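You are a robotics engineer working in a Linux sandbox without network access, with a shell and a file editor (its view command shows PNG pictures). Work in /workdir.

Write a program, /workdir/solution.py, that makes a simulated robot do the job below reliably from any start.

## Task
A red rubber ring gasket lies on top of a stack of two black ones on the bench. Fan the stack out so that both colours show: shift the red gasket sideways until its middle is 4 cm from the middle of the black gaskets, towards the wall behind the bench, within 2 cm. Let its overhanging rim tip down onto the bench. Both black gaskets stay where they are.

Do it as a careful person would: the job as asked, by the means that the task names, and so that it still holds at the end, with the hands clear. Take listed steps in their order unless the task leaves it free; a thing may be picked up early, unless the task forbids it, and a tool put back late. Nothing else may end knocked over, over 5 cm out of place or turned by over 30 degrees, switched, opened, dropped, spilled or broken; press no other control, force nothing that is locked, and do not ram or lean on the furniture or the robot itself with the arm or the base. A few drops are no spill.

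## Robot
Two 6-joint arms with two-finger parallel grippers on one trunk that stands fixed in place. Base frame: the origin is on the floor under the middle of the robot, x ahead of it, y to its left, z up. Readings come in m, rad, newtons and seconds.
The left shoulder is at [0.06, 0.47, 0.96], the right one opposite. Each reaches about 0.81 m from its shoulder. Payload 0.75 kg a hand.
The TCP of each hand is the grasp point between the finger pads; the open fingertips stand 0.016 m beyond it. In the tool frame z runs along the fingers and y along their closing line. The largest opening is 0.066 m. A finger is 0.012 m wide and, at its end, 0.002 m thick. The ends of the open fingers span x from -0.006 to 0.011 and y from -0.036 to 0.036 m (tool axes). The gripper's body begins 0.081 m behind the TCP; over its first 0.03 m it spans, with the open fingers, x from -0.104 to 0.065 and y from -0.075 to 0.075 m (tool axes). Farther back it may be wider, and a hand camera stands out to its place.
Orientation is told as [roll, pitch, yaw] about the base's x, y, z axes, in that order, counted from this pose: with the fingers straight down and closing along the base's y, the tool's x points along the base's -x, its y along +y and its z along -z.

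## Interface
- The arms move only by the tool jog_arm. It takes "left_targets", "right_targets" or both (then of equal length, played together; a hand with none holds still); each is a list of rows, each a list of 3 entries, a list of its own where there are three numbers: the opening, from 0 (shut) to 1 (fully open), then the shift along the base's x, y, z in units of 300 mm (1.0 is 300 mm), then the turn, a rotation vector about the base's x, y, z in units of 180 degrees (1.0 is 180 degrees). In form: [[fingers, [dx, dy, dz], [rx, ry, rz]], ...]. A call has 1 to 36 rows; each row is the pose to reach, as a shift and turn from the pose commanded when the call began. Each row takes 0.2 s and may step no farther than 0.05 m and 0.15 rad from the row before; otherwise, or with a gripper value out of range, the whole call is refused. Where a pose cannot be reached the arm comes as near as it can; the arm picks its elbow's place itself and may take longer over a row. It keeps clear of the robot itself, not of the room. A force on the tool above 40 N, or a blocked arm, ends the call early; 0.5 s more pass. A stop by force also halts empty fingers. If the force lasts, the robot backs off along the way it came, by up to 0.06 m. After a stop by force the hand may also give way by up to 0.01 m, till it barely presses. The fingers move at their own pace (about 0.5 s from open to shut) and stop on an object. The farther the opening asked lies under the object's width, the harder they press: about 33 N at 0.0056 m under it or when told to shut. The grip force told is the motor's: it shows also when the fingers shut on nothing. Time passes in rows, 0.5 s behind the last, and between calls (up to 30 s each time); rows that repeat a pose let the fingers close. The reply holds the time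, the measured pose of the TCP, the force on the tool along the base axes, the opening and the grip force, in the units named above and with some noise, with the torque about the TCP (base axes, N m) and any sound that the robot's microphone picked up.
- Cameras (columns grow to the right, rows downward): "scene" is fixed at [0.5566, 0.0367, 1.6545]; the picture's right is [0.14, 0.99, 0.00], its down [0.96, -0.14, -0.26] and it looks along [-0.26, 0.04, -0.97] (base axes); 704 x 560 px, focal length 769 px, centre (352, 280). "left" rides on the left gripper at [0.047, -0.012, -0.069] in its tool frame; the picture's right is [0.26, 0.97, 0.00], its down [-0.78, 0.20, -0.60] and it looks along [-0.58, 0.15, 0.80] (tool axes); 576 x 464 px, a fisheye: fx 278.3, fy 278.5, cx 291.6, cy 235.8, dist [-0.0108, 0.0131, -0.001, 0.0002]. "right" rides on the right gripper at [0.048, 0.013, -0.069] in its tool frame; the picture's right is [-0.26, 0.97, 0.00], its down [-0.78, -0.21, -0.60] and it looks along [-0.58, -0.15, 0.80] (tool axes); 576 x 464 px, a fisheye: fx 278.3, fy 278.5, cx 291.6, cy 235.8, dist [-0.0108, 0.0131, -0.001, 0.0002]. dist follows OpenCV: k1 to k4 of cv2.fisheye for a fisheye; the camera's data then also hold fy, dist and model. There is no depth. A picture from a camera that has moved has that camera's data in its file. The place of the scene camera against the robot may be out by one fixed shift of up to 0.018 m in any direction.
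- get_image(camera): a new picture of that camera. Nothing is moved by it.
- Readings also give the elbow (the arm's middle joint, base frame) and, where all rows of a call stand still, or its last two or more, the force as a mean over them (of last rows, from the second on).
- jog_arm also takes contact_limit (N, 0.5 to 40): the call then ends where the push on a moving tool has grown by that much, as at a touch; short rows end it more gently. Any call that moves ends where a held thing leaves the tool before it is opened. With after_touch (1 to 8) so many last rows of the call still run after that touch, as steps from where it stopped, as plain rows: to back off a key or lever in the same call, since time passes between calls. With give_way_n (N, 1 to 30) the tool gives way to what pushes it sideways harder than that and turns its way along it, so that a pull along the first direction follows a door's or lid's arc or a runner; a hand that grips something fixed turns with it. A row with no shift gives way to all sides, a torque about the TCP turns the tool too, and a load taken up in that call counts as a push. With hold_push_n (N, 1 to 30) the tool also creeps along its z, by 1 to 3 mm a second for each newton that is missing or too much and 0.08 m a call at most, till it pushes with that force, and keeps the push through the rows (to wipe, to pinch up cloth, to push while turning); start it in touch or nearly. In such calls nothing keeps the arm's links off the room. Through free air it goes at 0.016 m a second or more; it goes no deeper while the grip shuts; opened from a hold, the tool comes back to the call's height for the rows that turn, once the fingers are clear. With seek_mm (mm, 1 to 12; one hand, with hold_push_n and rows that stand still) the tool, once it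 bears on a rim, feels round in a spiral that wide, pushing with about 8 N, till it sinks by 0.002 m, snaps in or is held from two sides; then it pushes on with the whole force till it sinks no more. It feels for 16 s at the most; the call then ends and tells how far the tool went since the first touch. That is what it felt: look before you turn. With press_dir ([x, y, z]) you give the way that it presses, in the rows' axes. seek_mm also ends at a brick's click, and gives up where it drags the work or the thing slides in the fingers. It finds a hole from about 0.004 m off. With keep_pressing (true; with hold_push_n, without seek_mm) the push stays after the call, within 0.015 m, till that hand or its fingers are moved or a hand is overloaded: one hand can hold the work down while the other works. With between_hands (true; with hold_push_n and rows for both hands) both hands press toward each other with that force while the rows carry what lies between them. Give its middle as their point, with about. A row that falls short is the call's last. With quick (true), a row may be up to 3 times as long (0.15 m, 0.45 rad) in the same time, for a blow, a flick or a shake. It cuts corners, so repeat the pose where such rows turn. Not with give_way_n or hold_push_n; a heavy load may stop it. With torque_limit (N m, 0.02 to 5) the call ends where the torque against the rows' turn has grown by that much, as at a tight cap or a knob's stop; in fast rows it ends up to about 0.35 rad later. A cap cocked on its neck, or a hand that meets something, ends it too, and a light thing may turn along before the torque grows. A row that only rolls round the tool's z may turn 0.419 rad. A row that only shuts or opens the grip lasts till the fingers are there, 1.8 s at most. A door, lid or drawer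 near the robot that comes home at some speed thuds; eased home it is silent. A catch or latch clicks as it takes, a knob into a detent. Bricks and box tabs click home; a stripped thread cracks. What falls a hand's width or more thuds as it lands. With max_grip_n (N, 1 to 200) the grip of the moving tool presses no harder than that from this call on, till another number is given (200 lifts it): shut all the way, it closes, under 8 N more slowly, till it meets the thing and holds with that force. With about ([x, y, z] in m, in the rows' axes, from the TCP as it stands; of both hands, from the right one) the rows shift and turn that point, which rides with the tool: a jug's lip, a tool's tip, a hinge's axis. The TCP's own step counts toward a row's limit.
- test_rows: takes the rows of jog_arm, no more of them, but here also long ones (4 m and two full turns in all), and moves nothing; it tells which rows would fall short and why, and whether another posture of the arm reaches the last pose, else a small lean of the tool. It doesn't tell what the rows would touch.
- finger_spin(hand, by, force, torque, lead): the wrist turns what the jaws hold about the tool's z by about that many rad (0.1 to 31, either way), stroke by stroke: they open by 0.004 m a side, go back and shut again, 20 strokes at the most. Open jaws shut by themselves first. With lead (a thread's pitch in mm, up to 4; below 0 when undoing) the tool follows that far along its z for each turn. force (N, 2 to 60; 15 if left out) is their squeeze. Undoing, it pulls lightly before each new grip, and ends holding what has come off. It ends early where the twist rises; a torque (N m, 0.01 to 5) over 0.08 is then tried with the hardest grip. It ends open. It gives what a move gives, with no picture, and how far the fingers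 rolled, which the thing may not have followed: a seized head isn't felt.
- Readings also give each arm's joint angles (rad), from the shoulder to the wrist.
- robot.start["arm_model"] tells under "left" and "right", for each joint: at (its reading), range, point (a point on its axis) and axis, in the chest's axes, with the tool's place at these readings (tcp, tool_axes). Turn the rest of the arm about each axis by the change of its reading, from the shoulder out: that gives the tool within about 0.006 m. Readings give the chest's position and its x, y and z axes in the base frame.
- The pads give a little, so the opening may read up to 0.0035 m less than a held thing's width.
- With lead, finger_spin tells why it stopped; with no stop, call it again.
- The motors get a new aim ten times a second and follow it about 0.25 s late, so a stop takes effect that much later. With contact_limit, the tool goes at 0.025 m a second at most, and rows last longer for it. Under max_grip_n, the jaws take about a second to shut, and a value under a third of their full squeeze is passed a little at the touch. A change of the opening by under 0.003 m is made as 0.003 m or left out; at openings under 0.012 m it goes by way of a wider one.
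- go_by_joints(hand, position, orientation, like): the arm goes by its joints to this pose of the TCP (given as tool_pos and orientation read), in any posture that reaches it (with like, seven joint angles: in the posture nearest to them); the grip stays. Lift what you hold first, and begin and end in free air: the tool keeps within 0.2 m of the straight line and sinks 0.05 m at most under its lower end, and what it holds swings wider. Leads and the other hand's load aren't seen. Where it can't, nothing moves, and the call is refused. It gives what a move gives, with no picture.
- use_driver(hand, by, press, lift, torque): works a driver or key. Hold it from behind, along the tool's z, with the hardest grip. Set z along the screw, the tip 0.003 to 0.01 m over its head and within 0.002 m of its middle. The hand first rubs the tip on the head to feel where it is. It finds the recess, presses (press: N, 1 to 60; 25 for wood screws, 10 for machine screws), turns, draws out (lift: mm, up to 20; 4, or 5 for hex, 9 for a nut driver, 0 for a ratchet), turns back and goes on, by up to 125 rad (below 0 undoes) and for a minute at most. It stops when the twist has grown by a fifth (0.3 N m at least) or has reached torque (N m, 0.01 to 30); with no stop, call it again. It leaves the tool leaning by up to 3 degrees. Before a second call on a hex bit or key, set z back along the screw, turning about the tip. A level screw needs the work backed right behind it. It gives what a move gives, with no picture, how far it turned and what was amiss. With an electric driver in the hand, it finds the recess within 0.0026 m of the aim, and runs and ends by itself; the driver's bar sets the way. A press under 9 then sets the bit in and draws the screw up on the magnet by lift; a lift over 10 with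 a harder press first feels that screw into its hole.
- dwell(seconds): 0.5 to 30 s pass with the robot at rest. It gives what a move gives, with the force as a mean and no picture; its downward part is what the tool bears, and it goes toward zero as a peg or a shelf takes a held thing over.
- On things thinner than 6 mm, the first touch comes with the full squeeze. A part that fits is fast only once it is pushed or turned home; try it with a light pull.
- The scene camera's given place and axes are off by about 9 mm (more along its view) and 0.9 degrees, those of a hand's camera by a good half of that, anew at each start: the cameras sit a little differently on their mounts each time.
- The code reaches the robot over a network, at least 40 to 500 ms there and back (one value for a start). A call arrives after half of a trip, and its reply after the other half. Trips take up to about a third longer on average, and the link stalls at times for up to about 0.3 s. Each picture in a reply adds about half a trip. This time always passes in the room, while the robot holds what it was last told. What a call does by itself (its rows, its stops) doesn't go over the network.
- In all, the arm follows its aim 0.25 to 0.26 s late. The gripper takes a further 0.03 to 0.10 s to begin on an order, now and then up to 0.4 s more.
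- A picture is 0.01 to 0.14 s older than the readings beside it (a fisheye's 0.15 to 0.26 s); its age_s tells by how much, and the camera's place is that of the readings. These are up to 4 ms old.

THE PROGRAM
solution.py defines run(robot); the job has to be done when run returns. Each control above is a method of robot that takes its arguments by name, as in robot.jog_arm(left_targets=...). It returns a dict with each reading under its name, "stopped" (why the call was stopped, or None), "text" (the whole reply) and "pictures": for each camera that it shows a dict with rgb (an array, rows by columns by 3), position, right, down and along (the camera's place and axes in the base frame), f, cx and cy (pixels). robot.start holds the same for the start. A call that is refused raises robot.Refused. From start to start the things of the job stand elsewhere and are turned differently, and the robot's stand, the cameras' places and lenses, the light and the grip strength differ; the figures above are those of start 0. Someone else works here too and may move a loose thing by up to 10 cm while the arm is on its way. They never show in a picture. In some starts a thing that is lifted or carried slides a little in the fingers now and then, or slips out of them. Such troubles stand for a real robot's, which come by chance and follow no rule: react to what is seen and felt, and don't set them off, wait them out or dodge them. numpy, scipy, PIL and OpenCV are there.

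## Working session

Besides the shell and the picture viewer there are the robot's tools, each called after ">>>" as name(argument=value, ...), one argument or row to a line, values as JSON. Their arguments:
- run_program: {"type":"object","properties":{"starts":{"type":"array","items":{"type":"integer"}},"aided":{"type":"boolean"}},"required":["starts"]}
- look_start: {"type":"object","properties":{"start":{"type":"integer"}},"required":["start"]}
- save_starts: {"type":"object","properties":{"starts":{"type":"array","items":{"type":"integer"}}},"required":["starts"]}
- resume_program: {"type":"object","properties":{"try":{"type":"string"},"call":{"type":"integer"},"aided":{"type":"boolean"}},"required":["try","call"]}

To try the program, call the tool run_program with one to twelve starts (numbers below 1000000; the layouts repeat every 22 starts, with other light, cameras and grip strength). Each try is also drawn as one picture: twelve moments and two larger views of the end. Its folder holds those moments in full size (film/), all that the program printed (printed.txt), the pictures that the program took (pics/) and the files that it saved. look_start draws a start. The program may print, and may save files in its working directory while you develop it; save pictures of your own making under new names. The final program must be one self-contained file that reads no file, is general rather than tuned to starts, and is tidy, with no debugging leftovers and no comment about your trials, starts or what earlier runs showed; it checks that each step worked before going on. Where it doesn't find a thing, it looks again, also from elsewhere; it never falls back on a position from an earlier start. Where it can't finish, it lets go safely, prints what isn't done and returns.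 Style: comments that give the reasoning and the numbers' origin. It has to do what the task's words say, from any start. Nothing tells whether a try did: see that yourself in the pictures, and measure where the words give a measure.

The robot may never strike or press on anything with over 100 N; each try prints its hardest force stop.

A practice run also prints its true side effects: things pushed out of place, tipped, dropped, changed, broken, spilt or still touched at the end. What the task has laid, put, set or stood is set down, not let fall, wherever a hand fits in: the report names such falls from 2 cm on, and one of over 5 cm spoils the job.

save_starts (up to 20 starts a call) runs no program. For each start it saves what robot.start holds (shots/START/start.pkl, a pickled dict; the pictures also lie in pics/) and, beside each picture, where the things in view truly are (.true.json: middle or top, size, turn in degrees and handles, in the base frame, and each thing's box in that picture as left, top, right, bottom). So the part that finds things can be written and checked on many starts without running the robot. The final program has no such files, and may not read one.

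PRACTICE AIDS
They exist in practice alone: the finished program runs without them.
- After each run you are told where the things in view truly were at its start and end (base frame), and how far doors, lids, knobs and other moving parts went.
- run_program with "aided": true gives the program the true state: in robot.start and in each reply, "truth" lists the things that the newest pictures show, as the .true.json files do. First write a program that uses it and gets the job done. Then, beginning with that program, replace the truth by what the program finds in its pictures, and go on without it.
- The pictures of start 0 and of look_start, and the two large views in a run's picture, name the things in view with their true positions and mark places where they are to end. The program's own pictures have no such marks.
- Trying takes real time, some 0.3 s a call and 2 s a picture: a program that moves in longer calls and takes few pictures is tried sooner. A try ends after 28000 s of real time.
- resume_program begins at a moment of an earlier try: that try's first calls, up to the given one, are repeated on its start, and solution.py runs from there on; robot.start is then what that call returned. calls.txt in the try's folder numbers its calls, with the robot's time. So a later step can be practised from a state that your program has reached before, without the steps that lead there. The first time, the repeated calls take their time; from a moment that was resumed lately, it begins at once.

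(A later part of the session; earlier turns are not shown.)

View /workdir/m0.png

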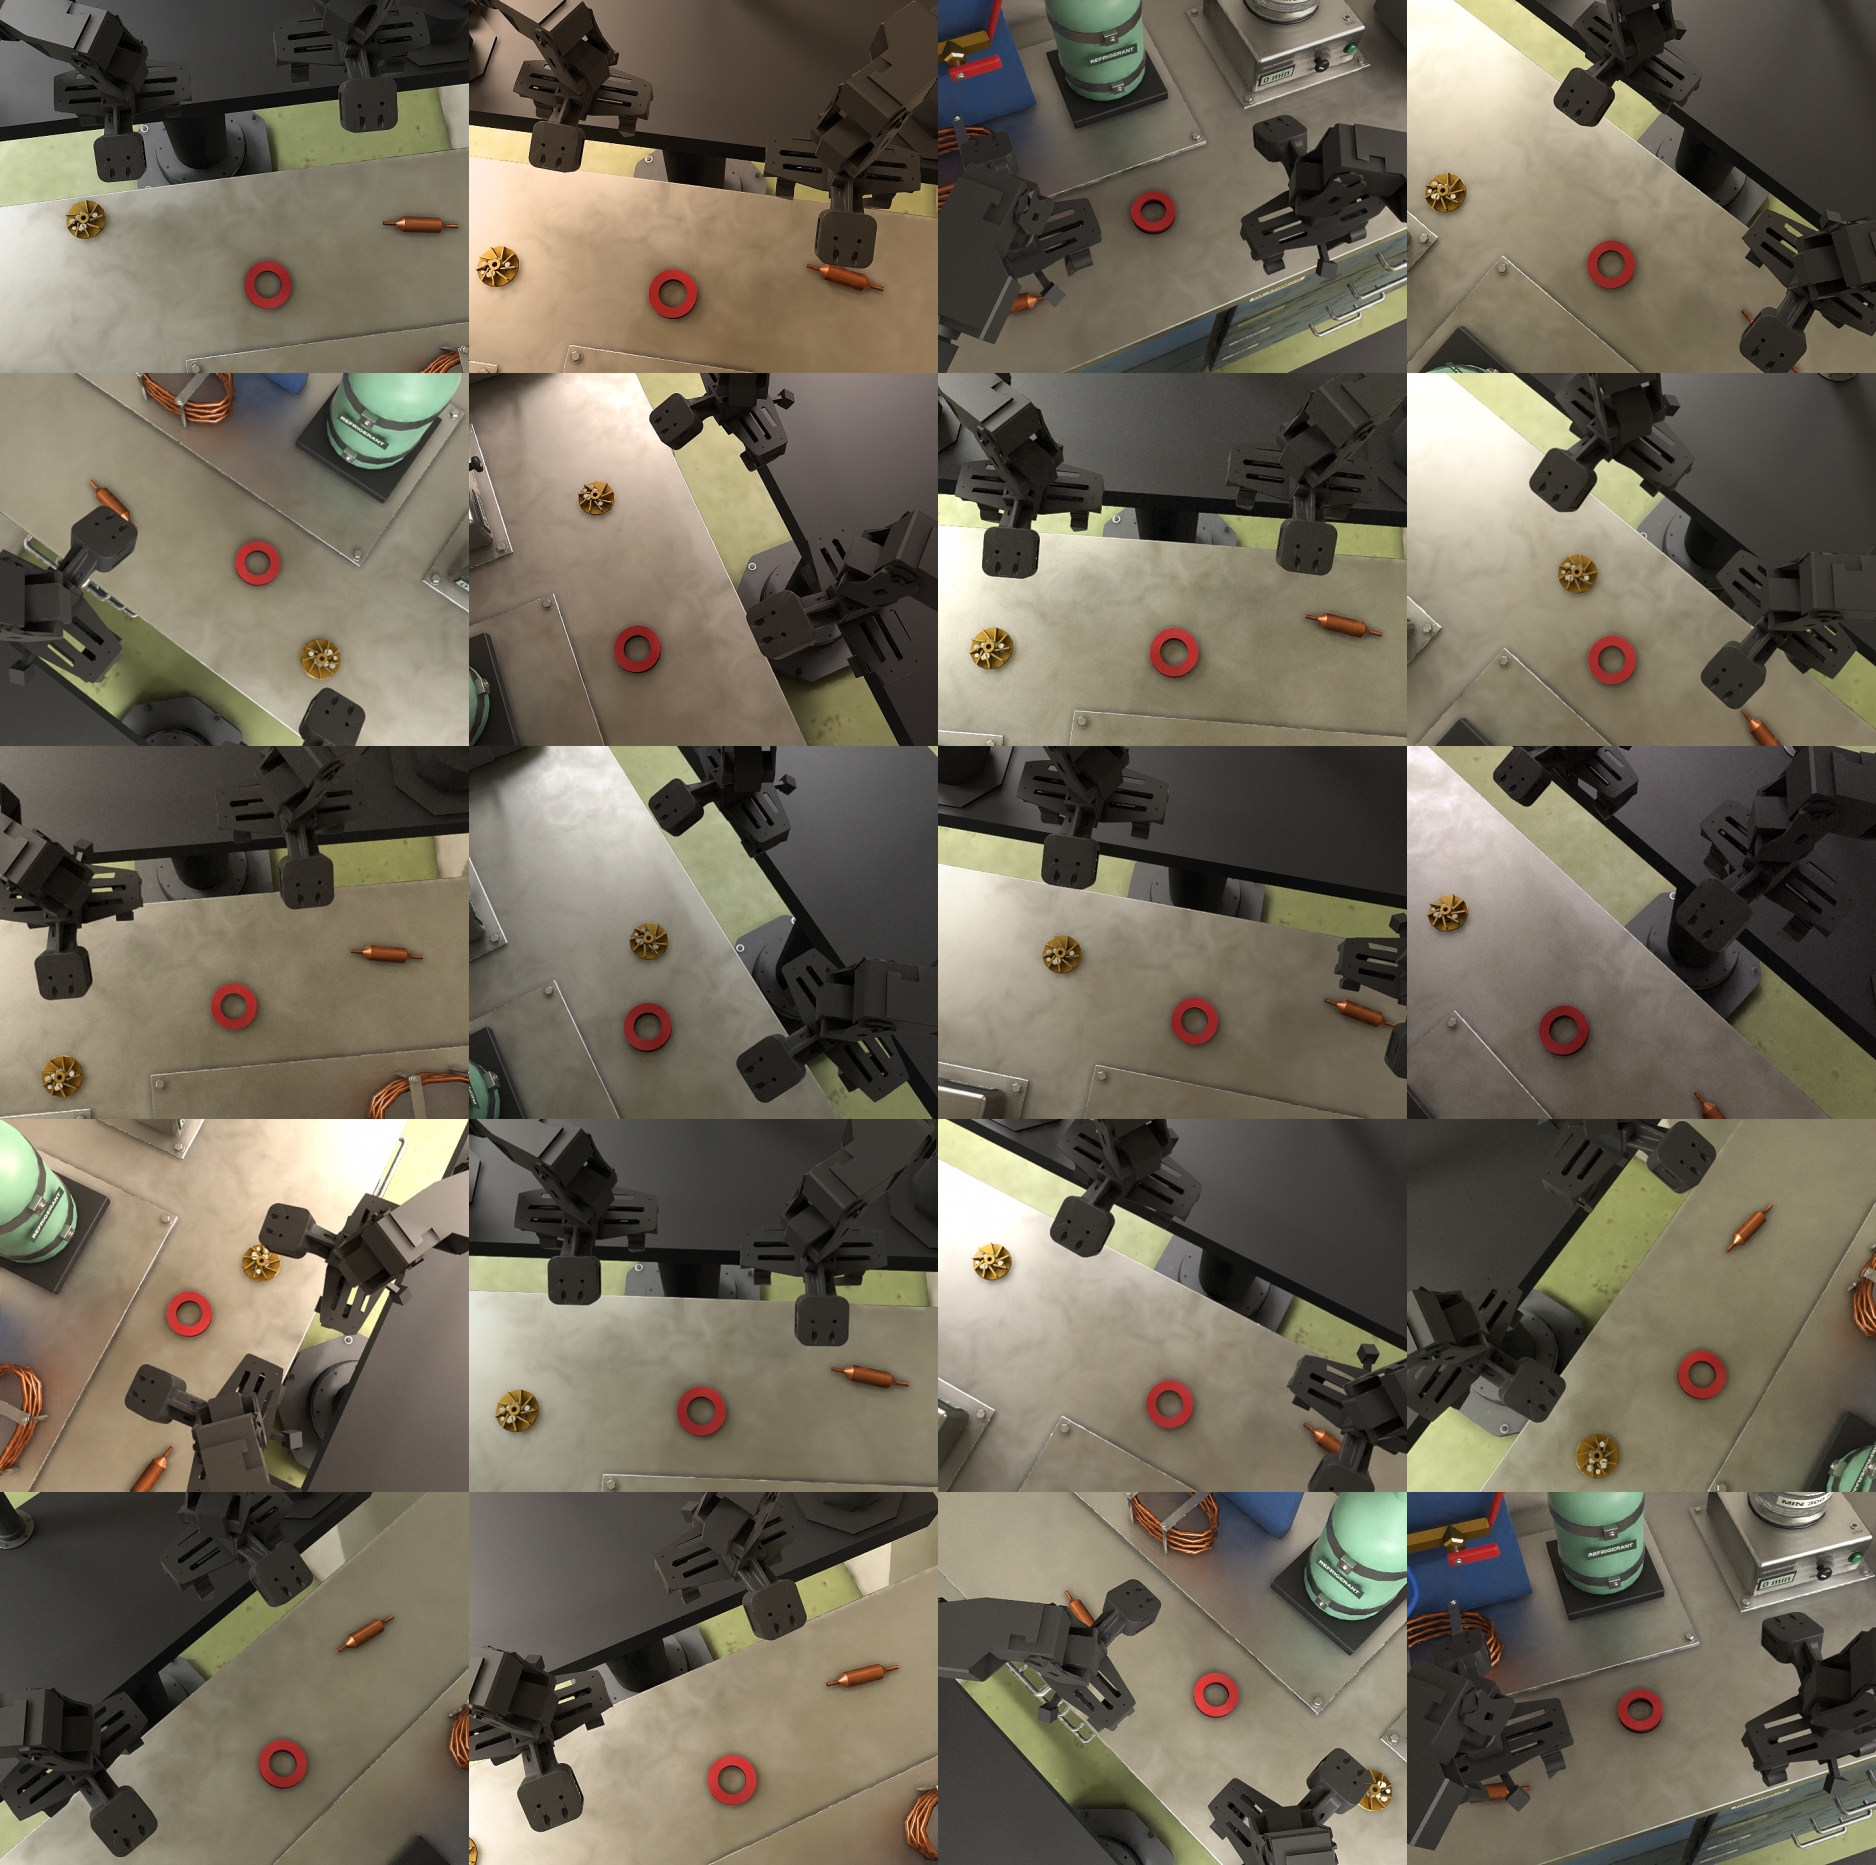

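```bash
cd /workdir; python3 -c "
import json,pickle,numpy as np,cv2
ims=[]
for s in range(20):
    d=pickle.load(open(f'shots/{s}/start.pkl','rb'))
    t=json.load(open(f'shots/{s}/pics/000_scene.true.json'))['things'][0]
    b=t['box'];cx=(b[0]+b[2])//2;cy=(b[1]+b[3])//2
    im=d['pictures']['scene']['rgb'][cy-50:cy+50,cx-50:cx+50,::-1]
    ims.append(cv2.resize(im,(300,300),interpolation=cv2.INTER_CUBIC))
    p=d['pictures']['scene']
    print(s,t['centre'],d['left_tool_pos'],d['right_tool_pos'],p['position'],p['f'],d['pictures']['left']['f'],d['pictures']['left']['rgb'].shape)
cv2.imwrite('m1.png',np.vstack([np.hstack(ims[i*5:i*5+5]) for i in range(4)]))
"
```

```text
0 [0.51, 0.1, 0.913] [0.293, 0.1997, 1.1197] [0.2871, -0.0402, 1.0536] [0.5566 0.0367 1.6545] 769.3 278.3 (464, 576, 3)
1 [0.46, 0.05, 0.913] [0.3525, 0.2256, 1.0824] [0.2816, -0.0678, 1.0541] [0.5881 0.1208 1.6282] 769.3 278.3 (464, 576, 3)
2 [0.46, 0.05, 0.913] [0.3536, 0.2241, 1.0816] [0.2826, -0.0648, 1.054] [0.148  0.1574 1.6203] 769.3 278.3 (464, 576, 3)
3 [0.46, 0.05, 0.913] [0.3469, 0.2331, 1.0561] [0.2839, -0.0603, 1.0545] [0.4947 0.1229 1.6613] 769.3 278.3 (464, 576, 3)
4 [0.51, 0.1, 0.913] [0.2927, 0.1996, 1.1162] [0.2813, -0.0714, 1.0785] [0.3406 0.0134 1.6686] 769.3 278.3 (464, 576, 3)
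5 [0.51, 0.1, 0.913] [0.2891, 0.2049, 1.1173] [0.2796, -0.0764, 1.054] [0.4714 0.2404 1.649 ] 769.3 278.3 (464, 576, 3)
6 [0.46, 0.05, 0.913] [0.3131, 0.1659, 1.0819] [0.3327, -0.1197, 1.055] [0.5678 0.043  1.6362] 769.3 278.3 (464, 576, 3)
7 [0.46, 0.05, 0.913] [0.3108, 0.1712, 1.0553] [0.28, -0.0764, 1.0994] [0.466  0.1039 1.6562] 769.3 278.3 (464, 576, 3)
8 [0.46, 0.05, 0.913] [0.264, 0.1203, 1.1067] [0.3329, -0.1209, 1.0547] [0.4556 0.0389 1.6652] 769.3 278.3 (464, 576, 3)
9 [0.51, 0.1, 0.913] [0.3442, 0.2382, 1.0561] [0.2876, -0.0356, 1.0544] [0.5437 0.2588 1.6364] 769.3 278.3 (464, 576, 3)
10 [0.46, 0.05, 0.913] [0.388, 0.2635, 1.0564] [0.2725, -0.0999, 1.1111] [0.518  0.0163 1.6701] 769.3 278.3 (464, 576, 3)
11 [0.51, 0.1, 0.913] [0.2925, 0.1999, 1.1337] [0.2807, -0.0717, 1.0545] [0.5435 0.2541 1.6327] 769.3 278.3 (464, 576, 3)
12 [0.46, 0.05, 0.913] [0.3197, 0.1529, 1.0555] [0.2826, -0.062, 1.0543] [0.3421 0.1127 1.6611] 769.3 278.3 (464, 576, 3)
13 [0.46, 0.05, 0.913] [0.3134, 0.165, 1.0555] [0.2792, -0.0794, 1.0543] [0.548  0.0526 1.6408] 769.3 278.3 (464, 576, 3)
14 [0.46, 0.05, 0.913] [0.3781, 0.2336, 1.0549] [0.2743, -0.0947, 1.1029] [0.5038 0.07   1.6574] 769.3 278.3 (464, 576, 3)
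15 [0.51, 0.1, 0.913] [0.3029, 0.1842, 1.1302] [0.2868, -0.0446, 1.0536] [ 0.5134 -0.0441  1.6561] 769.3 278.3 (464, 576, 3)
16 [0.46, 0.05, 0.913] [0.2605, 0.1276, 1.0959] [0.327, -0.1359, 1.0546] [ 0.5299 -0.0915  1.6473] 769.3 278.3 (464, 576, 3)
17 [0.46, 0.05, 0.913] [0.2619, 0.124, 1.0817] [0.332, -0.1226, 1.0546] [ 0.5224 -0.0207  1.6543] 769.3 278.3 (464, 576, 3)
18 [0.46, 0.05, 0.913] [0.3193, 0.1534, 1.0553] [0.3296, -0.1297, 1.0545] [ 0.2746 -0.063   1.6578] 769.3 278.3 (464, 576, 3)
19 [0.46, 0.05, 0.913] [0.3495, 0.2304, 1.0859] [0.2794, -0.0789, 1.0848] [0.1392 0.133  1.6195] 769.3 278.3 (464, 576, 3)
```

View /workdir/m1.png

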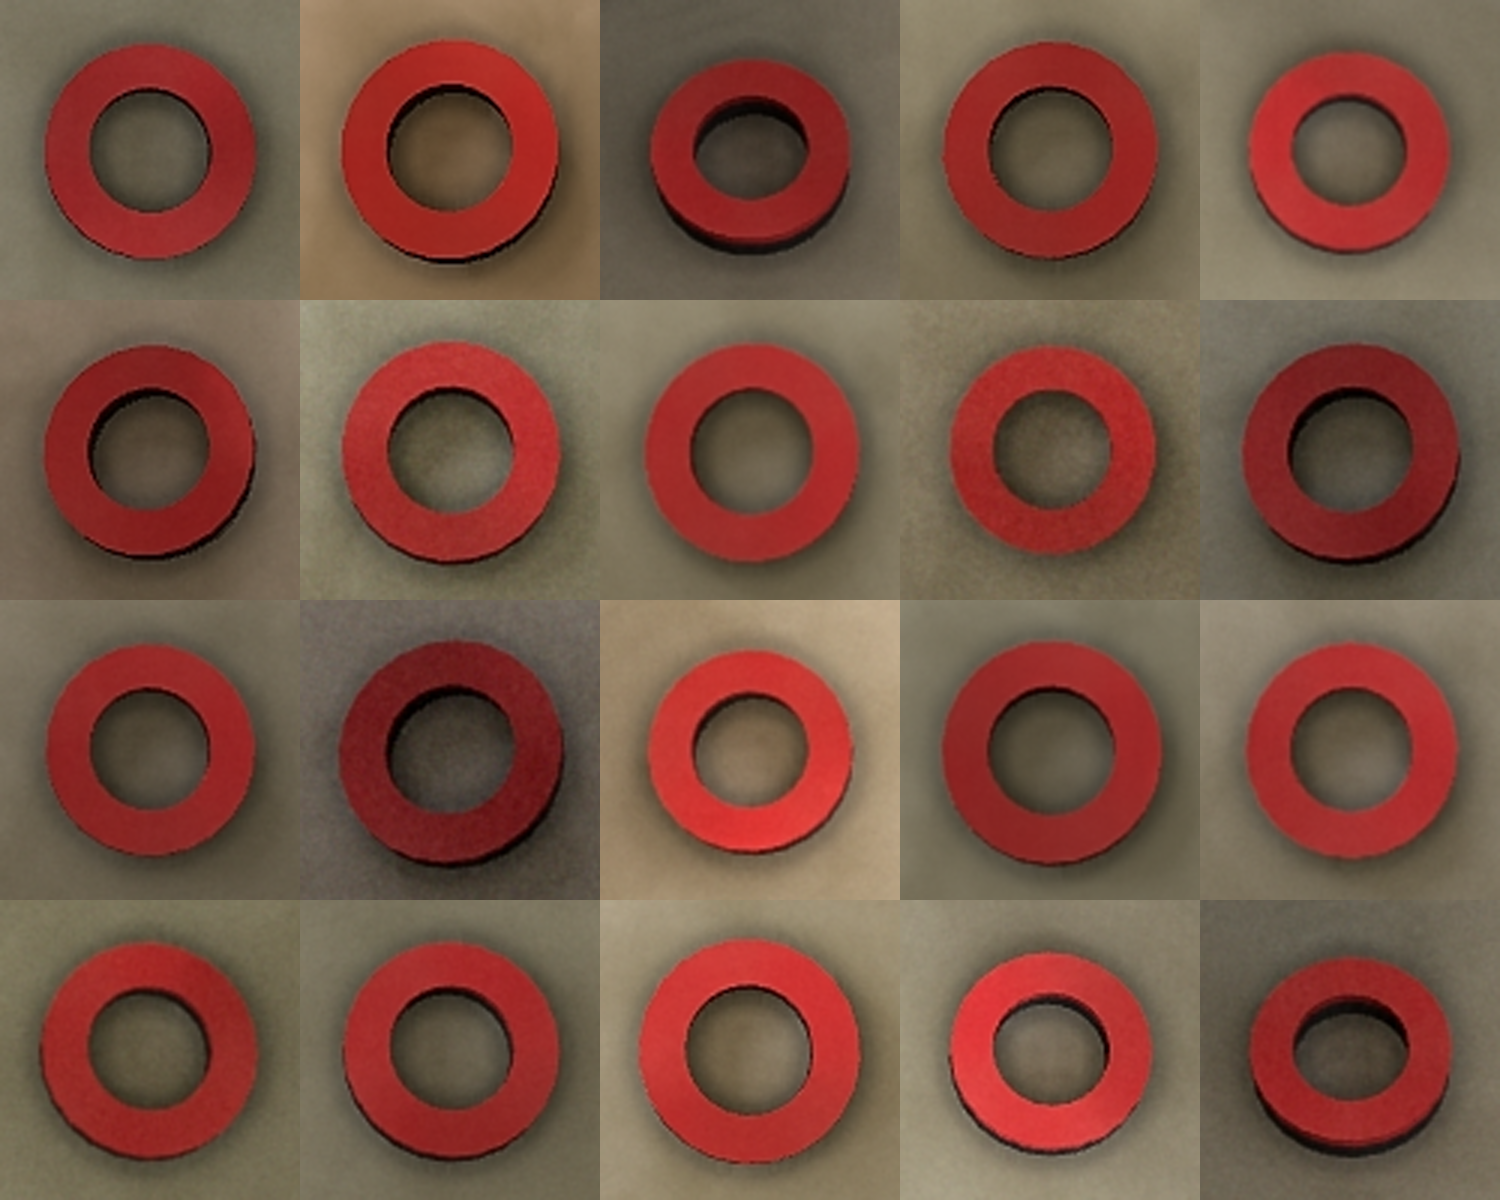

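```bash
cd /workdir; python3 -c "
import json,pickle,numpy as np,cv2
ims=[]
for s in (2,19,4,18):
    d=pickle.load(open(f'shots/{s}/start.pkl','rb'))
    p=d['pictures']['scene']
    im=p['rgb'][:,:,::-1].copy()
    t=json.load(open(f'shots/{s}/pics/000_scene.true.json'))['things'][0]['centre']
    R=np.array([p['right'],p['down'],p['along']])
    def pr(X):
        q=R@(np.array(X)-p['position']); return (int(round(p['cx']+p['f']*q[0]/q[2])),int(round(p['cy']+p['f']*q[1]/q[2])))
    for k in range(-2,8):
        cv2.line(im,pr([t[0]+k*.05,t[1]-.3,.9]),pr([t[0]+k*.05,t[1]+.3,.9]),(0,255,255),1)
        cv2.putText(im,str(k*5),pr([t[0]+k*.05,t[1]+.05,.9]),0,.4,(0,0,255))
    for k in range(-6,7):
        cv2.line(im,pr([t[0]-.1,t[1]+k*.05,.9]),pr([t[0]+.35,t[1]+k*.05,.9]),(255,255,0) if k else (0,0,255),1)
    ims.append(im)
cv2.imwrite('m2.png',np.vstack([np.hstack(ims[:2]),np.hstack(ims[2:])]))
ims=[]
for s in (0,1,6,8,12,16):
    d=pickle.load(open(f'shots/{s}/start.pkl','rb'))
    ims.append(d['pictures']['left']['rgb'][:,:,::-1])
    p=d['pictures']['left'];print(p['f'],p['fy'],p['cx'],p['cy'],p['dist'])
cv2.imwrite('m3.png',np.vstack([np.hstack(ims[:3]),np.hstack(ims[3:])]))
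"
```

```text
278.3 278.5 291.6 235.8 [-0.0108  0.0131 -0.001   0.0002]
278.3 278.5 291.6 235.8 [-0.0108  0.0131 -0.001   0.0002]
278.3 278.5 291.6 235.8 [-0.0108  0.0131 -0.001   0.0002]
278.3 278.5 291.6 235.8 [-0.0108  0.0131 -0.001   0.0002]
278.3 278.5 291.6 235.8 [-0.0108  0.0131 -0.001   0.0002]
278.3 278.5 291.6 235.8 [-0.0108  0.0131 -0.001   0.0002]
```

View /workdir/m2.png

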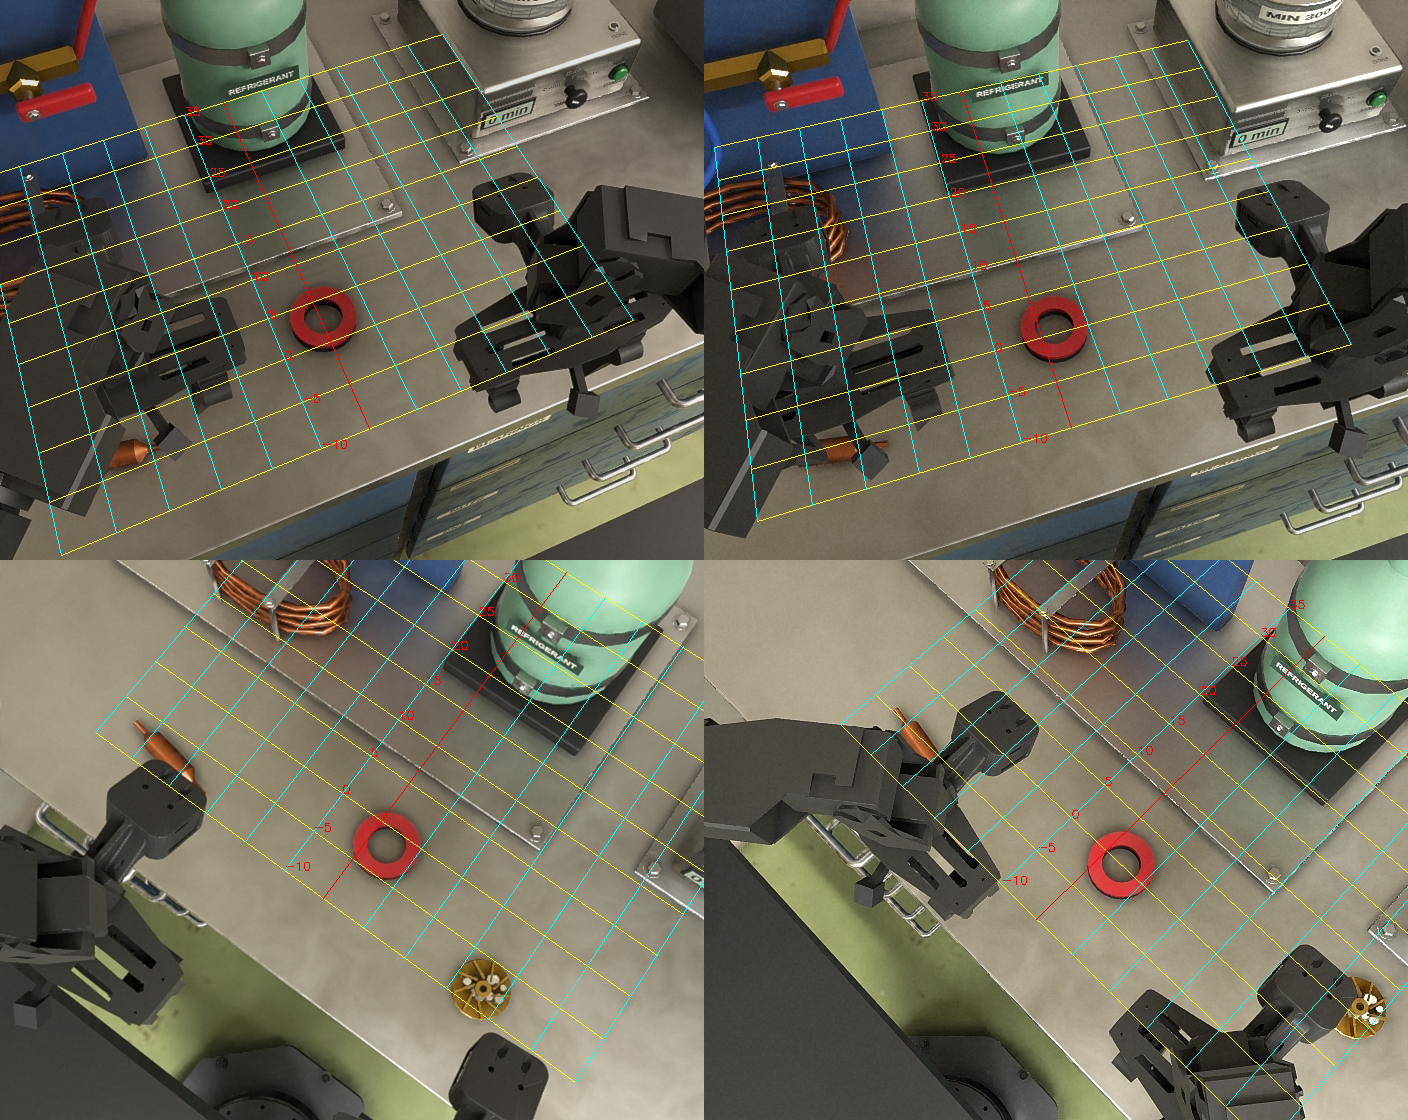

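View /workdir/m3.png

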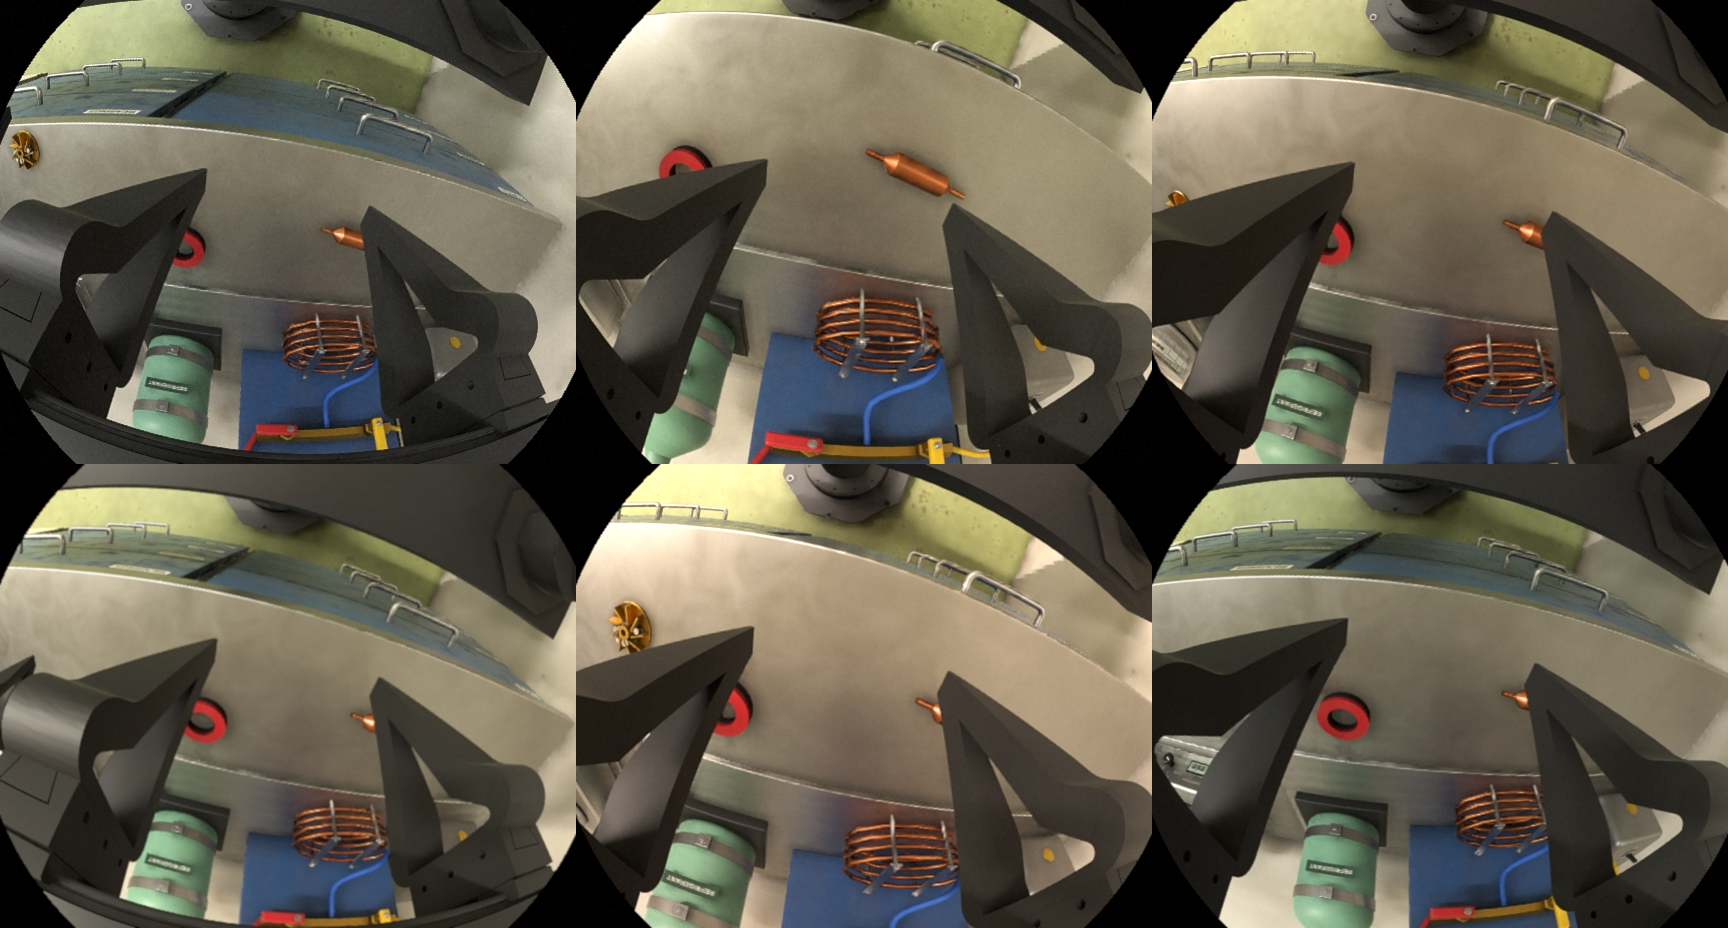

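```bash
cd /workdir; cat > solution.py <<'EOF'
import numpy as np, pickle
from scipy.spatial.transform import Rotation as Rot

def run(robot):
    log=[]
    s=robot.start
    red=[t for t in s['truth'] if t['name']=='flange gasket'] if isinstance(s['truth'],list) else None
    print(type(s['truth']), str(s['truth'])[:600])
    c=np.array(max(red,key=lambda t:t['centre'][2])['centre'])
    cmd=np.array(s['left_tool_pos'])
    st={'cmd':cmd,'g':1.0}
    def rec(tag,r):
        print(tag,'t',r.get('time'),'cmd',np.round(st['cmd'],4),'pos',r.get('left_tool_pos'),'err',np.round((np.array(r.get('left_tool_pos',st['cmd']))-st['cmd'])*1000,1),'ori',r.get('left_orientation'),'F',r.get('left_force'),'w',r.get('left_gripper_width'),r['stopped'],list(r.get('pictures',{})))
        log.append((tag,st['cmd'].copy(),r))
    def move(tag,d,g=None,step=0.03,hold=0,**k):
        d=np.array(d,float)
        if g is not None: st['g']=g
        n=max(1,int(np.ceil(np.linalg.norm(d)/step)))
        rows=[[st['g'],list(d*(i+1)/n/0.3),[0,0,0]] for i in range(n)]
        rows+= [rows[-1]]*hold
        r=robot.jog_arm(left_targets=rows,**k)
        st['cmd']=st['cmd']+d
        rec(tag,r); return r
    r=move('above',c+[0,0,0.12]-cmd)
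    print(r['text'])
    r=robot.get_image(camera='left'); print(r['text']); rec('img',r)
    r=robot.dwell(seconds=1); rec('dwell',r)
    move('down',[0,0,-0.05])
    for g in (0.7,0.4,0.0,0.45):
        move('g%g'%g,[0,0,0],g=g,hold=2)
        rec('img',robot.get_image(camera='left'))
    for i in range(8): move('z-',[0,0,-0.002])
    for i in range(8): move('z+',[0,0,0.002])
    for i in range(8): move('x+',[0.003,0,0])
    for i in range(8): move('x-',[-0.003,0,0])
    for i in range(5): move('y+',[0,0.003,0])
    move('down',[0,0,-0.02])
    rec('img',robot.get_image(camera='left'))
    rec('img',robot.get_image(camera='scene'))
    pickle.dump(log,open('log.pkl','wb'))
EOF
```

```text
(no output)
```

>>> run_program(
  starts=[0],
  aided=true,
)

```text
start 0: the program ran to its end; ended at 48 s after 52 calls; force stops 0; side effects: none; picture: runs/003_start0/film.png
truly, at the start (base frame, m): flange gasket middle [0.51, 0.1, 0.913], turned 90.0 degrees; refrigeration bench top [0.448, 0.04, 0.9], turned -90.0 degrees; used pump impeller middle [0.377, -0.16, 0.907], turned 165.0 degrees; filter drier middle [0.452, 0.339, 0.911], turned -100.0 degrees; flange gasket middle [0.51, 0.1, 0.908], turned 90.0 degrees; flange gasket middle [0.51, 0.1, 0.902], turned 90.0 degrees; refrigerant valve middle [0.71, 0.269, 1.1], turned to -0.0 degrees (shut 0.0, open 90.0); ultrasonic bath timer dial middle [0.643, -0.265, 0.948], turned to -0.0 degrees (shut 0.0, open 120.0)
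truly, at the end (base frame, m): flange gasket middle [0.51, 0.1, 0.913], turned 90.0 degrees; refrigeration bench top [0.448, 0.04, 0.9], turned -90.0 degrees; flange gasket middle [0.51, 0.1, 0.908], turned 90.0 degrees; flange gasket middle [0.51, 0.1, 0.902], turned 90.0 degrees; filter drier middle [0.452, 0.339, 0.911], turned -100.0 degrees; used pump impeller middle [0.377, -0.16, 0.907], turned 165.0 degrees; refrigerant valve middle [0.71, 0.269, 1.1], turned to -0.0 degrees (shut 0.0, open 90.0); copper drawer middle [0.492, 0.42, 0.723], slid to 0.0 (shut 0.0, open 0.368); ultrasonic bath timer dial middle [0.643, -0.265, 0.948], turned to -0.0 degrees (shut 0.0, open 120.0)
truly, parts that move: refrigerant valve turns from 0 (shut) to 90 (open) degrees: -0 at the start, -0 to -0 on the way, -0 at the end; ultrasonic bath timer dial turns from 0 (shut) to 120 (open) degrees: -0 at the start, -0 to -0 on the way, -0 at the end; vacuum valve turns from 0 (shut) to 90 (open) degrees: -0 at the start, -0 to -0 on the way, -0 at the end; copper drawer slides from 0 (shut) to 368 (open) mm: 0 at the start, 0 to 0 on the way, 0 at the end
9, 0.01, -0.002] F [-26.0, 20.0, -10.4] w 0.03 None []
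x+ t 34.6 cmd [0.534 0.1   0.983] pos [0.4805, 0.1241, 0.9992] err [-53.5  24.1  16.2] ori [0.009, 0.01, -0.002] F [-25.6, 20.7, -11.3] w 0.03 None []
x- t 35.5 cmd [0.531 0.1   0.983] pos [0.4799, 0.1243, 0.9939] err [-51.1  24.3  10.9] ori [0.016, 0.019, -0.002] F [16.5, -13.7, 8.0] w 0.03 None []
x- t 36.5 cmd [0.528 0.1   0.983] pos [0.4776, 0.1248, 0.9811] err [-50.4  24.8  -1.9] ori [0.03, 0.037, -0.002] F [28.9, -24.2, 7.8] w 0.03 None []
x- t 37.4 cmd [0.525 0.1   0.983] pos [0.4756, 0.1247, 0.9819] err [-49.4  24.7  -1.1] ori [0.028, 0.035, -0.004] F [28.8, -23.2, 9.0] w 0.03 None []
x- t 38.3 cmd [0.522 0.1   0.983] pos [0.4723, 0.1245, 0.9817] err [-49.7  24.5  -1.3] ori [0.028, 0.035, -0.004] F [28.5, -23.3, 8.0] w 0.03 None []
x- t 39.2 cmd [0.519 0.1   0.983] pos [0.4704, 0.1246, 0.9814] err [-48.6  24.6  -1.6] ori [0.028, 0.035, -0.004] F [27.8, -23.4, 8.0] w 0.03 None []
x- t 40.1 cmd [0.516 0.1   0.983] pos [0.4662, 0.1249, 0.9821] err [-49.8  24.9  -0.9] ori [0.028, 0.035, -0.002] F [27.4, -22.2, 7.2] w 0.03 None []
x- t 41.0 cmd [0.513 0.1   0.983] pos [0.4638, 0.1247, 0.9818] err [-49.2  24.7  -1.2] ori [0.028, 0.033, -0.002] F [22.9, -19.0, 4.7] w 0.03 None []
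x- t 41.9 cmd [0.51  0.1   0.983] pos [0.4606, 0.1245, 0.9824] err [-49.4  24.5  -0.6] ori [0.028, 0.033, -0.002] F [26.4, -22.3, 7.7] w 0.03 None []
y+ t 42.8 cmd [0.51  0.103 0.983] pos [0.4587, 0.1261, 0.9826] err [-51.3  23.1  -0.4] ori [0.028, 0.033, -0.002] F [26.1, -21.4, 7.3] w 0.03 None []
y+ t 43.8 cmd [0.51  0.106 0.983] pos [0.4584, 0.1281, 0.9826] err [-51.6  22.1  -0.4] ori [0.028, 0.033, -0.002] F [24.4, -21.7, 6.9] w 0.03 None []
y+ t 44.7 cmd [0.51  0.109 0.983] pos [0.4587, 0.1313, 0.9829] err [-51.3  22.3  -0.1] ori [0.028, 0.033, -0.002] F [25.1, -22.0, 7.2] w 0.03 None []
y+ t 45.6 cmd [0.51  0.112 0.983] pos [0.4587, 0.1341, 0.9827] err [-51.3  22.1  -0.3] ori [0.028, 0.033, -0.002] F [25.0, -21.7, 7.4] w 0.03 None []
y+ t 46.5 cmd [0.51  0.115 0.983] pos [0.4588, 0.1381, 0.9832] err [-51.2  23.1   0.2] ori [0.028, 0.033, -0.002] F [24.3, -20.7, 5.8] w 0.03 None []
down t 47.4 cmd [0.51  0.115 0.963] pos [0.4585, 0.1387, 0.9634] err [-51.5  23.7   0.4] ori [0.028, 0.033, -0.002] F [23.4, -19.6, 3.9] w 0.03 None []
img t None cmd [0.51  0.115 0.963] pos None err [0. 0. 0.] ori None F None w None None ['left']
img t None cmd [0.51  0.115 0.963] pos None err [0. 0. 0.] ori None F None w None None ['scene']
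```

```bash
cd /workdir; ls runs/003_start0 runs/003_start0/*/; cut -c1-330 runs/003_start0/printed.txt | head -70; cat runs/003_start0/calls.txt | head
```

```text
runs/003_start0:
calls.txt
film
film.png
log.pkl
pics
printed.txt
solution.py

runs/003_start0/film/:
00_0s.png
01_5s.png
02_11s.png
03_16s.png
04_22s.png
05_27s.png
06_27s.png
07_33s.png
08_38s.png
09_44s.png
10_48s.png
11_48s.png

runs/003_start0/pics/:
000_left.json
000_left.png
000_right.json
000_right.png
000_scene.json
000_scene.png
002_left.json
002_left.png
007_left.json
007_left.png
009_left.json
009_left.png
012_left.json
012_left.png
014_left.json
014_left.png
059_left.json
059_left.png
060_scene.json
060_scene.png
<class 'list'> [{'name': 'flange gasket', 'centre': [0.51, 0.1, 0.913], 'size': [0.068, 0.065, 0.005], 'yaw': 90.0, 'tilt': 0, 'foot_top_z': [0.91, 0.915]}, {'name': 'refrigeration bench', 'top': [0.448, 0.04, 0.9], 'size': [1.44, 0.22], 'yaw': -90.0}, {'name': 'used pump impeller', 'centre': [0.377, -0.16, 0.907], 'size': [0.06
above t 2.3 cmd [0.51  0.1   1.033] pos [0.4585, 0.122, 1.0507] err [-51.5  22.   17.7] ori [0.008, 0.007, -0.002] F [-7.6, 6.6, -1.7] w 0.0661 None []
time: 2.3
left_tool_pos: [0.4585, 0.122, 1.0507]
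left_orientation: [0.008, 0.007, -0.002]
left_force: [-7.6, 6.6, -1.7]
left_moment: [-0.18, -0.4, 0.08]
left_gripper_width: 0.0661
left_grasp_force: 0.2
left_joint angles: [0.719, 0.848, 0.0, 0.25, -0.002, 2.056, 0.716]
left_elbow: [0.2589, 0.296, 1.114]
left hand out of reach, approached as far as the arm can: row 8 (row 8: the arm is stretched; short by 0.03 m and 0.0 rad)
right_tool_pos: [0.2872, -0.0403, 1.0533]
right_orientation: [-0.013, 0.007, 0.0]
right_force: [5.7, 10.0, 5.9]
right_moment: [-0.32, 0.16, -0.04]
right_gripper_width: 0.0661
right_grasp_force: 0.1
right_joint angles: [1.084, 0.494, 0.0, 0.887, 0.0, 1.777, 1.084]
right_elbow: [0.1512, -0.2979, 1.1959]
left joints allow a turn about the tool's z of: [3.665, -2.269]
chest position: [-0.0, 0.0003, 0.9598]
chest axes: [[1.0, 0.0, 0.0], [0.0, 1.0, 0.0], [0.0, 0.0, 1.0]]
taken
img t None cmd [0.51  0.1   1.033] pos None err [0. 0. 0.] ori None F None w None None ['left']
dwell t 4.3 cmd [0.51  0.1   1.033] pos [0.4588, 0.122, 1.0512] err [-51.2  22.   18.2] ori [0.007, 0.005, -0.001] F [-6.6, 4.7, -1.1] w 0.0661 None []
down t 5.4 cmd [0.51  0.1   0.983] pos [0.4593, 0.1222, 0.9859] err [-50.7  22.2   2.9] ori [0.026, 0.028, -0.002] F [23.5, -22.0, 6.7] w 0.0661 None []
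g0.7 t 6.9 cmd [0.51  0.1   0.983] pos [0.4584, 0.1233, 0.9831] err [-51.6  23.3   0.1] ori [0.028, 0.03, -0.002] F [26.3, -22.5, 7.9] w 0.046 None []
img t None cmd [0.51  0.1   0.983] pos None err [0. 0. 0.] ori None F None w None None ['left']
g0.4 t 8.7 cmd [0.51  0.1   0.983] pos [0.4582, 0.1235, 0.9831] err [-51.8  23.5   0.1] ori [0.028, 0.03, -0.002] F [26.0, -21.6, 7.5] w 0.0258 None []
img t None cmd [0.51  0.1   0.983] pos None err [0. 0. 0.] ori None F None w None None ['left']
g0 t 10.5 cmd [0.51  0.1   0.983] pos [0.4581, 0.1236, 0.9836] err [-51.9  23.6   0.6] ori [0.028, 0.03, -0.002] F [1.1, -0.8, -6.0] w 0.0 None []
img t None cmd [0.51  0.1   0.983] pos None err [0. 0. 0.] ori None F None w None None ['left']
g0.45 t 12.3 cmd [0.51  0.1   0.983] pos [0.4573, 0.1239, 0.9852] err [-52.7  23.9   2.2] ori [0.028, 0.031, -0.002] F [-9.0, 6.5, -9.5] w 0.03 None []
img t None cmd [0.51  0.1   0.983] pos None err [0. 0. 0.] ori None F None w None None ['left']
z- t 13.5 cmd [0.51  0.1   0.981] pos [0.4574, 0.1238, 0.9856] err [-52.6  23.8   4.6] ori [0.028, 0.03, -0.002] F [8.4, -8.0, 1.5] w 0.03 None []
z- t 14.4 cmd [0.51  0.1   0.979] pos [0.4585, 0.1232, 0.9855] err [-51.5  23.2   6.5] ori [0.025, 0.026, -0.002] F [12.8, -12.3, 4.9] w 0.03 None []
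z- t 15.3 cmd [0.51  0.1   0.977] pos [0.4589, 0.1233, 0.9827] err [-51.1  23.3   5.7] ori [0.025, 0.026, -0.002] F [19.1, -18.1, 7.0] w 0.03 None []
z- t 16.2 cmd [0.51  0.1   0.975] pos [0.4589, 0.123, 0.9799] err [-51.1  23.    4.9] ori [0.025, 0.026, -0.002] F [20.3, -17.0, 7.2] w 0.03 None []
z- t 17.1 cmd [0.51  0.1   0.973] pos [0.459, 0.1229, 0.9798] err [-51.   22.9   6.8] ori [0.023, 0.026, -0.002] F [11.9, -10.6, 3.6] w 0.03 None []
z- t 18.0 cmd [0.51  0.1   0.971] pos [0.4596, 0.1225, 0.979] err [-50.4  22.5   8. ] ori [0.021, 0.024, -0.002] F [17.8, -16.6, 7.7] w 0.03 None []
z- t 19.1 cmd [0.51  0.1   0.969] pos [0.4596, 0.1229, 0.9753] err [-50.4  22.9   6.3] ori [0.023, 0.026, -0.002] F [19.0, -16.8, 6.2] w 0.03 None []
z- t 20.1 cmd [0.51  0.1   0.967] pos [0.4595, 0.123, 0.9719] err [-50.5  23.    4.9] ori [0.025, 0.028, -0.002] F [20.6, -18.6, 6.8] w 0.03 None []
z+ t 20.9 cmd [0.51  0.1   0.969] pos [0.4595, 0.123, 0.9718] err [-50.5  23.    2.8] ori [0.025, 0.028, -0.002] F [7.9, -6.6, -0.8] w 0.03 None []
z+ t 21.9 cmd [0.51  0.1   0.971] pos [0.4586, 0.1238, 0.9723] err [-51.4  23.8   1.3] ori [0.026, 0.031, -0.002] F [-6.6, 5.7, -8.2] w 0.03 None []
z+ t 22.9 cmd [0.51  0.1   0.973] pos [0.4586, 0.1236, 0.9775] err [-51.4  23.6   4.5] ori [0.024, 0.028, -0.002] F [-11.7, 9.1, -8.8] w 0.03 None []
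z+ t 23.8 cmd [0.51  0.1   0.975] pos [0.4586, 0.1239, 0.9788] err [-51.4  23.9   3.8] ori [0.024, 0.028, -0.002] F [-10.0, 8.0, -8.9] w 0.03 None []
z+ t 24.7 cmd [0.51  0.1   0.977] pos [0.4584, 0.1241, 0.9793] err [-51.6  24.1   2.3] ori [0.026, 0.03, -0.002] F [-10.3, 6.9, -9.6] w 0.03 None []
z+ t 25.6 cmd [0.51  0.1   0.979] pos [0.4582, 0.1244, 0.9824] err [-51.8  24.4   3.4] ori [0.026, 0.03, -0.002] F [-10.3, 8.0, -10.0] w 0.03 None []
z+ t 26.5 cmd [0.51  0.1   0.981] pos [0.4581, 0.1242, 0.9858] err [-51.9  24.2   4.8] ori [0.024, 0.028, -0.002] F [-12.6, 9.8, -8.6] w 0.03 None []
z+ t 27.4 cmd [0.51  0.1   0.983] pos [0.4589, 0.1237, 0.9922] err [-51.1  23.7   9.2] ori [0.018, 0.021, -0.002] F [-15.6, 14.0, -10.0] w 0.03 None []
x+ t 28.3 cmd [0.513 0.1   0.983] pos [0.4612, 0.1243, 0.9978] err [-51.8  24.3  14.8] ori [0.01, 0.012, -0.002] F [-22.6, 19.4, -9.8] w 0.03 None []
x+ t 29.1 cmd [0.516 0.1   0.983] pos [0.4633, 0.124, 0.9995] err [-52.7  24.   16.5] ori [0.009, 0.01, -0.002] F [-24.0, 19.9, -9.7] w 0.03 None []
x+ t 30.0 cmd [0.519 0.1   0.983] pos [0.4662, 0.1243, 0.9994] err [-52.8  24.3  16.4] ori [0.009, 0.01, -0.002] F [-25.0, 20.1, -10.9] w 0.03 None []
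x+ t 30.9 cmd [0.522 0.1   0.983] pos [0.4694, 0.1246, 0.9992] err [-52.6  24.6  16.2] ori [0.009, 0.01, -0.002] F [-25.6, 20.1, -10.0] w 0.03 None []
x+ t 31.9 cmd [0.525 0.1   0.983] pos [0.4717, 0.1241, 0.9992] err [-53.3  24.1  16.2] ori [0.009, 0.01, -0.002] F [-25.4, 20.9, -11.2] w 0.03 None []
x+ t 32.8 cmd [0.528 0.1   0.983] pos [0.4741, 0.1235, 0.9989] err [-53.9  23.5  15.9] ori [0.009, 0.01, -0.002] F [-25.1, 21.0, -11.2] w 0.03 None []
x+ t 33.6 cmd [0.531 0.1   0.983] pos [0.4778, 0.1239, 0.9991] err [-53.2  23.9  16.1] ori [0.009, 0.01, -0.002] F [-26.0, 20.0, -10.4] w 0.03 None []
x+ t 34.6 cmd [0.534 0.1   0.983] pos [0.4805, 0.1241, 0.9992] err [-53.5  24.1  16.2] ori [0.009, 0.01, -0.002] F [-25.6, 20.7, -11.3] w 0.03 None []
x- t 35.5 cmd [0.531 0.1   0.983] pos [0.4799, 0.1243, 0.9939] err [-51.1  24.3  10.9] ori [0.016, 0.019, -0.002] F [16.5, -13.7, 8.0] w 0.03 None []
x- t 36.5 cmd [0.528 0.1   0.983] pos [0.4776, 0.1248, 0.9811] err [-50.4  24.8  -1.9] ori [0.03, 0.037, -0.002] F [28.9, -24.2, 7.8] w 0.03 None []
x- t 37.4 cmd [0.525 0.1   0.983] pos [0.4756, 0.1247, 0.9819] err [-49.4  24.7  -1.1] ori [0.028, 0.035, -0.004] F [28.8, -23.2, 9.0] w 0.03 None []
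x- t 38.3 cmd [0.522 0.1   0.983] pos [0.4723, 0.1245, 0.9817] err [-49.7  24.5  -1.3] ori [0.028, 0.035, -0.004] F [28.5, -23.3, 8.0] w 0.03 None []
x- t 39.2 cmd [0.519 0.1   0.983] pos [0.4704, 0.1246, 0.9814] err [-48.6  24.6  -1.6] ori [0.028, 0.035, -0.004] F [27.8, -23.4, 8.0] w 0.03 None []
x- t 40.1 cmd [0.516 0.1   0.983] pos [0.4662, 0.1249, 0.9821] err [-49.8  24.9  -0.9] ori [0.028, 0.035, -0.002] F [27.4, -22.2, 7.2] w 0.03 None []
x- t 41.0 cmd [0.513 0.1   0.983] pos [0.4638, 0.1247, 0.9818] err [-49.2  24.7  -1.2] ori [0.028, 0.033, -0.002] F [22.9, -19.0, 4.7] w 0.03 None []
x- t 41.9 cmd [0.51  0.1   0.983] pos [0.4606, 0.1245, 0.9824] err [-49.4  24.5  -0.6] ori [0.028, 0.033, -0.002] F [26.4, -22.3, 7.7] w 0.03 None []
y+ t 42.8 cmd [0.51  0.103 0.983] pos [0.4587, 0.1261, 0.9826] err [-51.3  23.1  -0.4] ori [0.028, 0.033, -0.002] F [26.1, -21.4, 7.3] w 0.03 None []
y+ t 43.8 cmd [0.51  0.106 0.983] pos [0.4584, 0.1281, 0.9826] err [-51.6  22.1  -0.4] ori [0.028, 0.033, -0.002] F [24.4, -21.7, 6.9] w 0.03 None []
y+ t 44.7 cmd [0.51  0.109 0.983] pos [0.4587, 0.1313, 0.9829] err [-51.3  22.3  -0.1] ori [0.028, 0.033, -0.002] F [25.1, -22.0, 7.2] w 0.03 None []
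1 2.3 s jog_arm
2 2.5 s get_image
3 4.3 s dwell
4 5.4 s jog_arm
5 6.9 s jog_arm
6 7.1 s get_image
7 8.7 s jog_arm
8 8.9 s get_image
9 10.5 s jog_arm
10 10.7 s get_image
```

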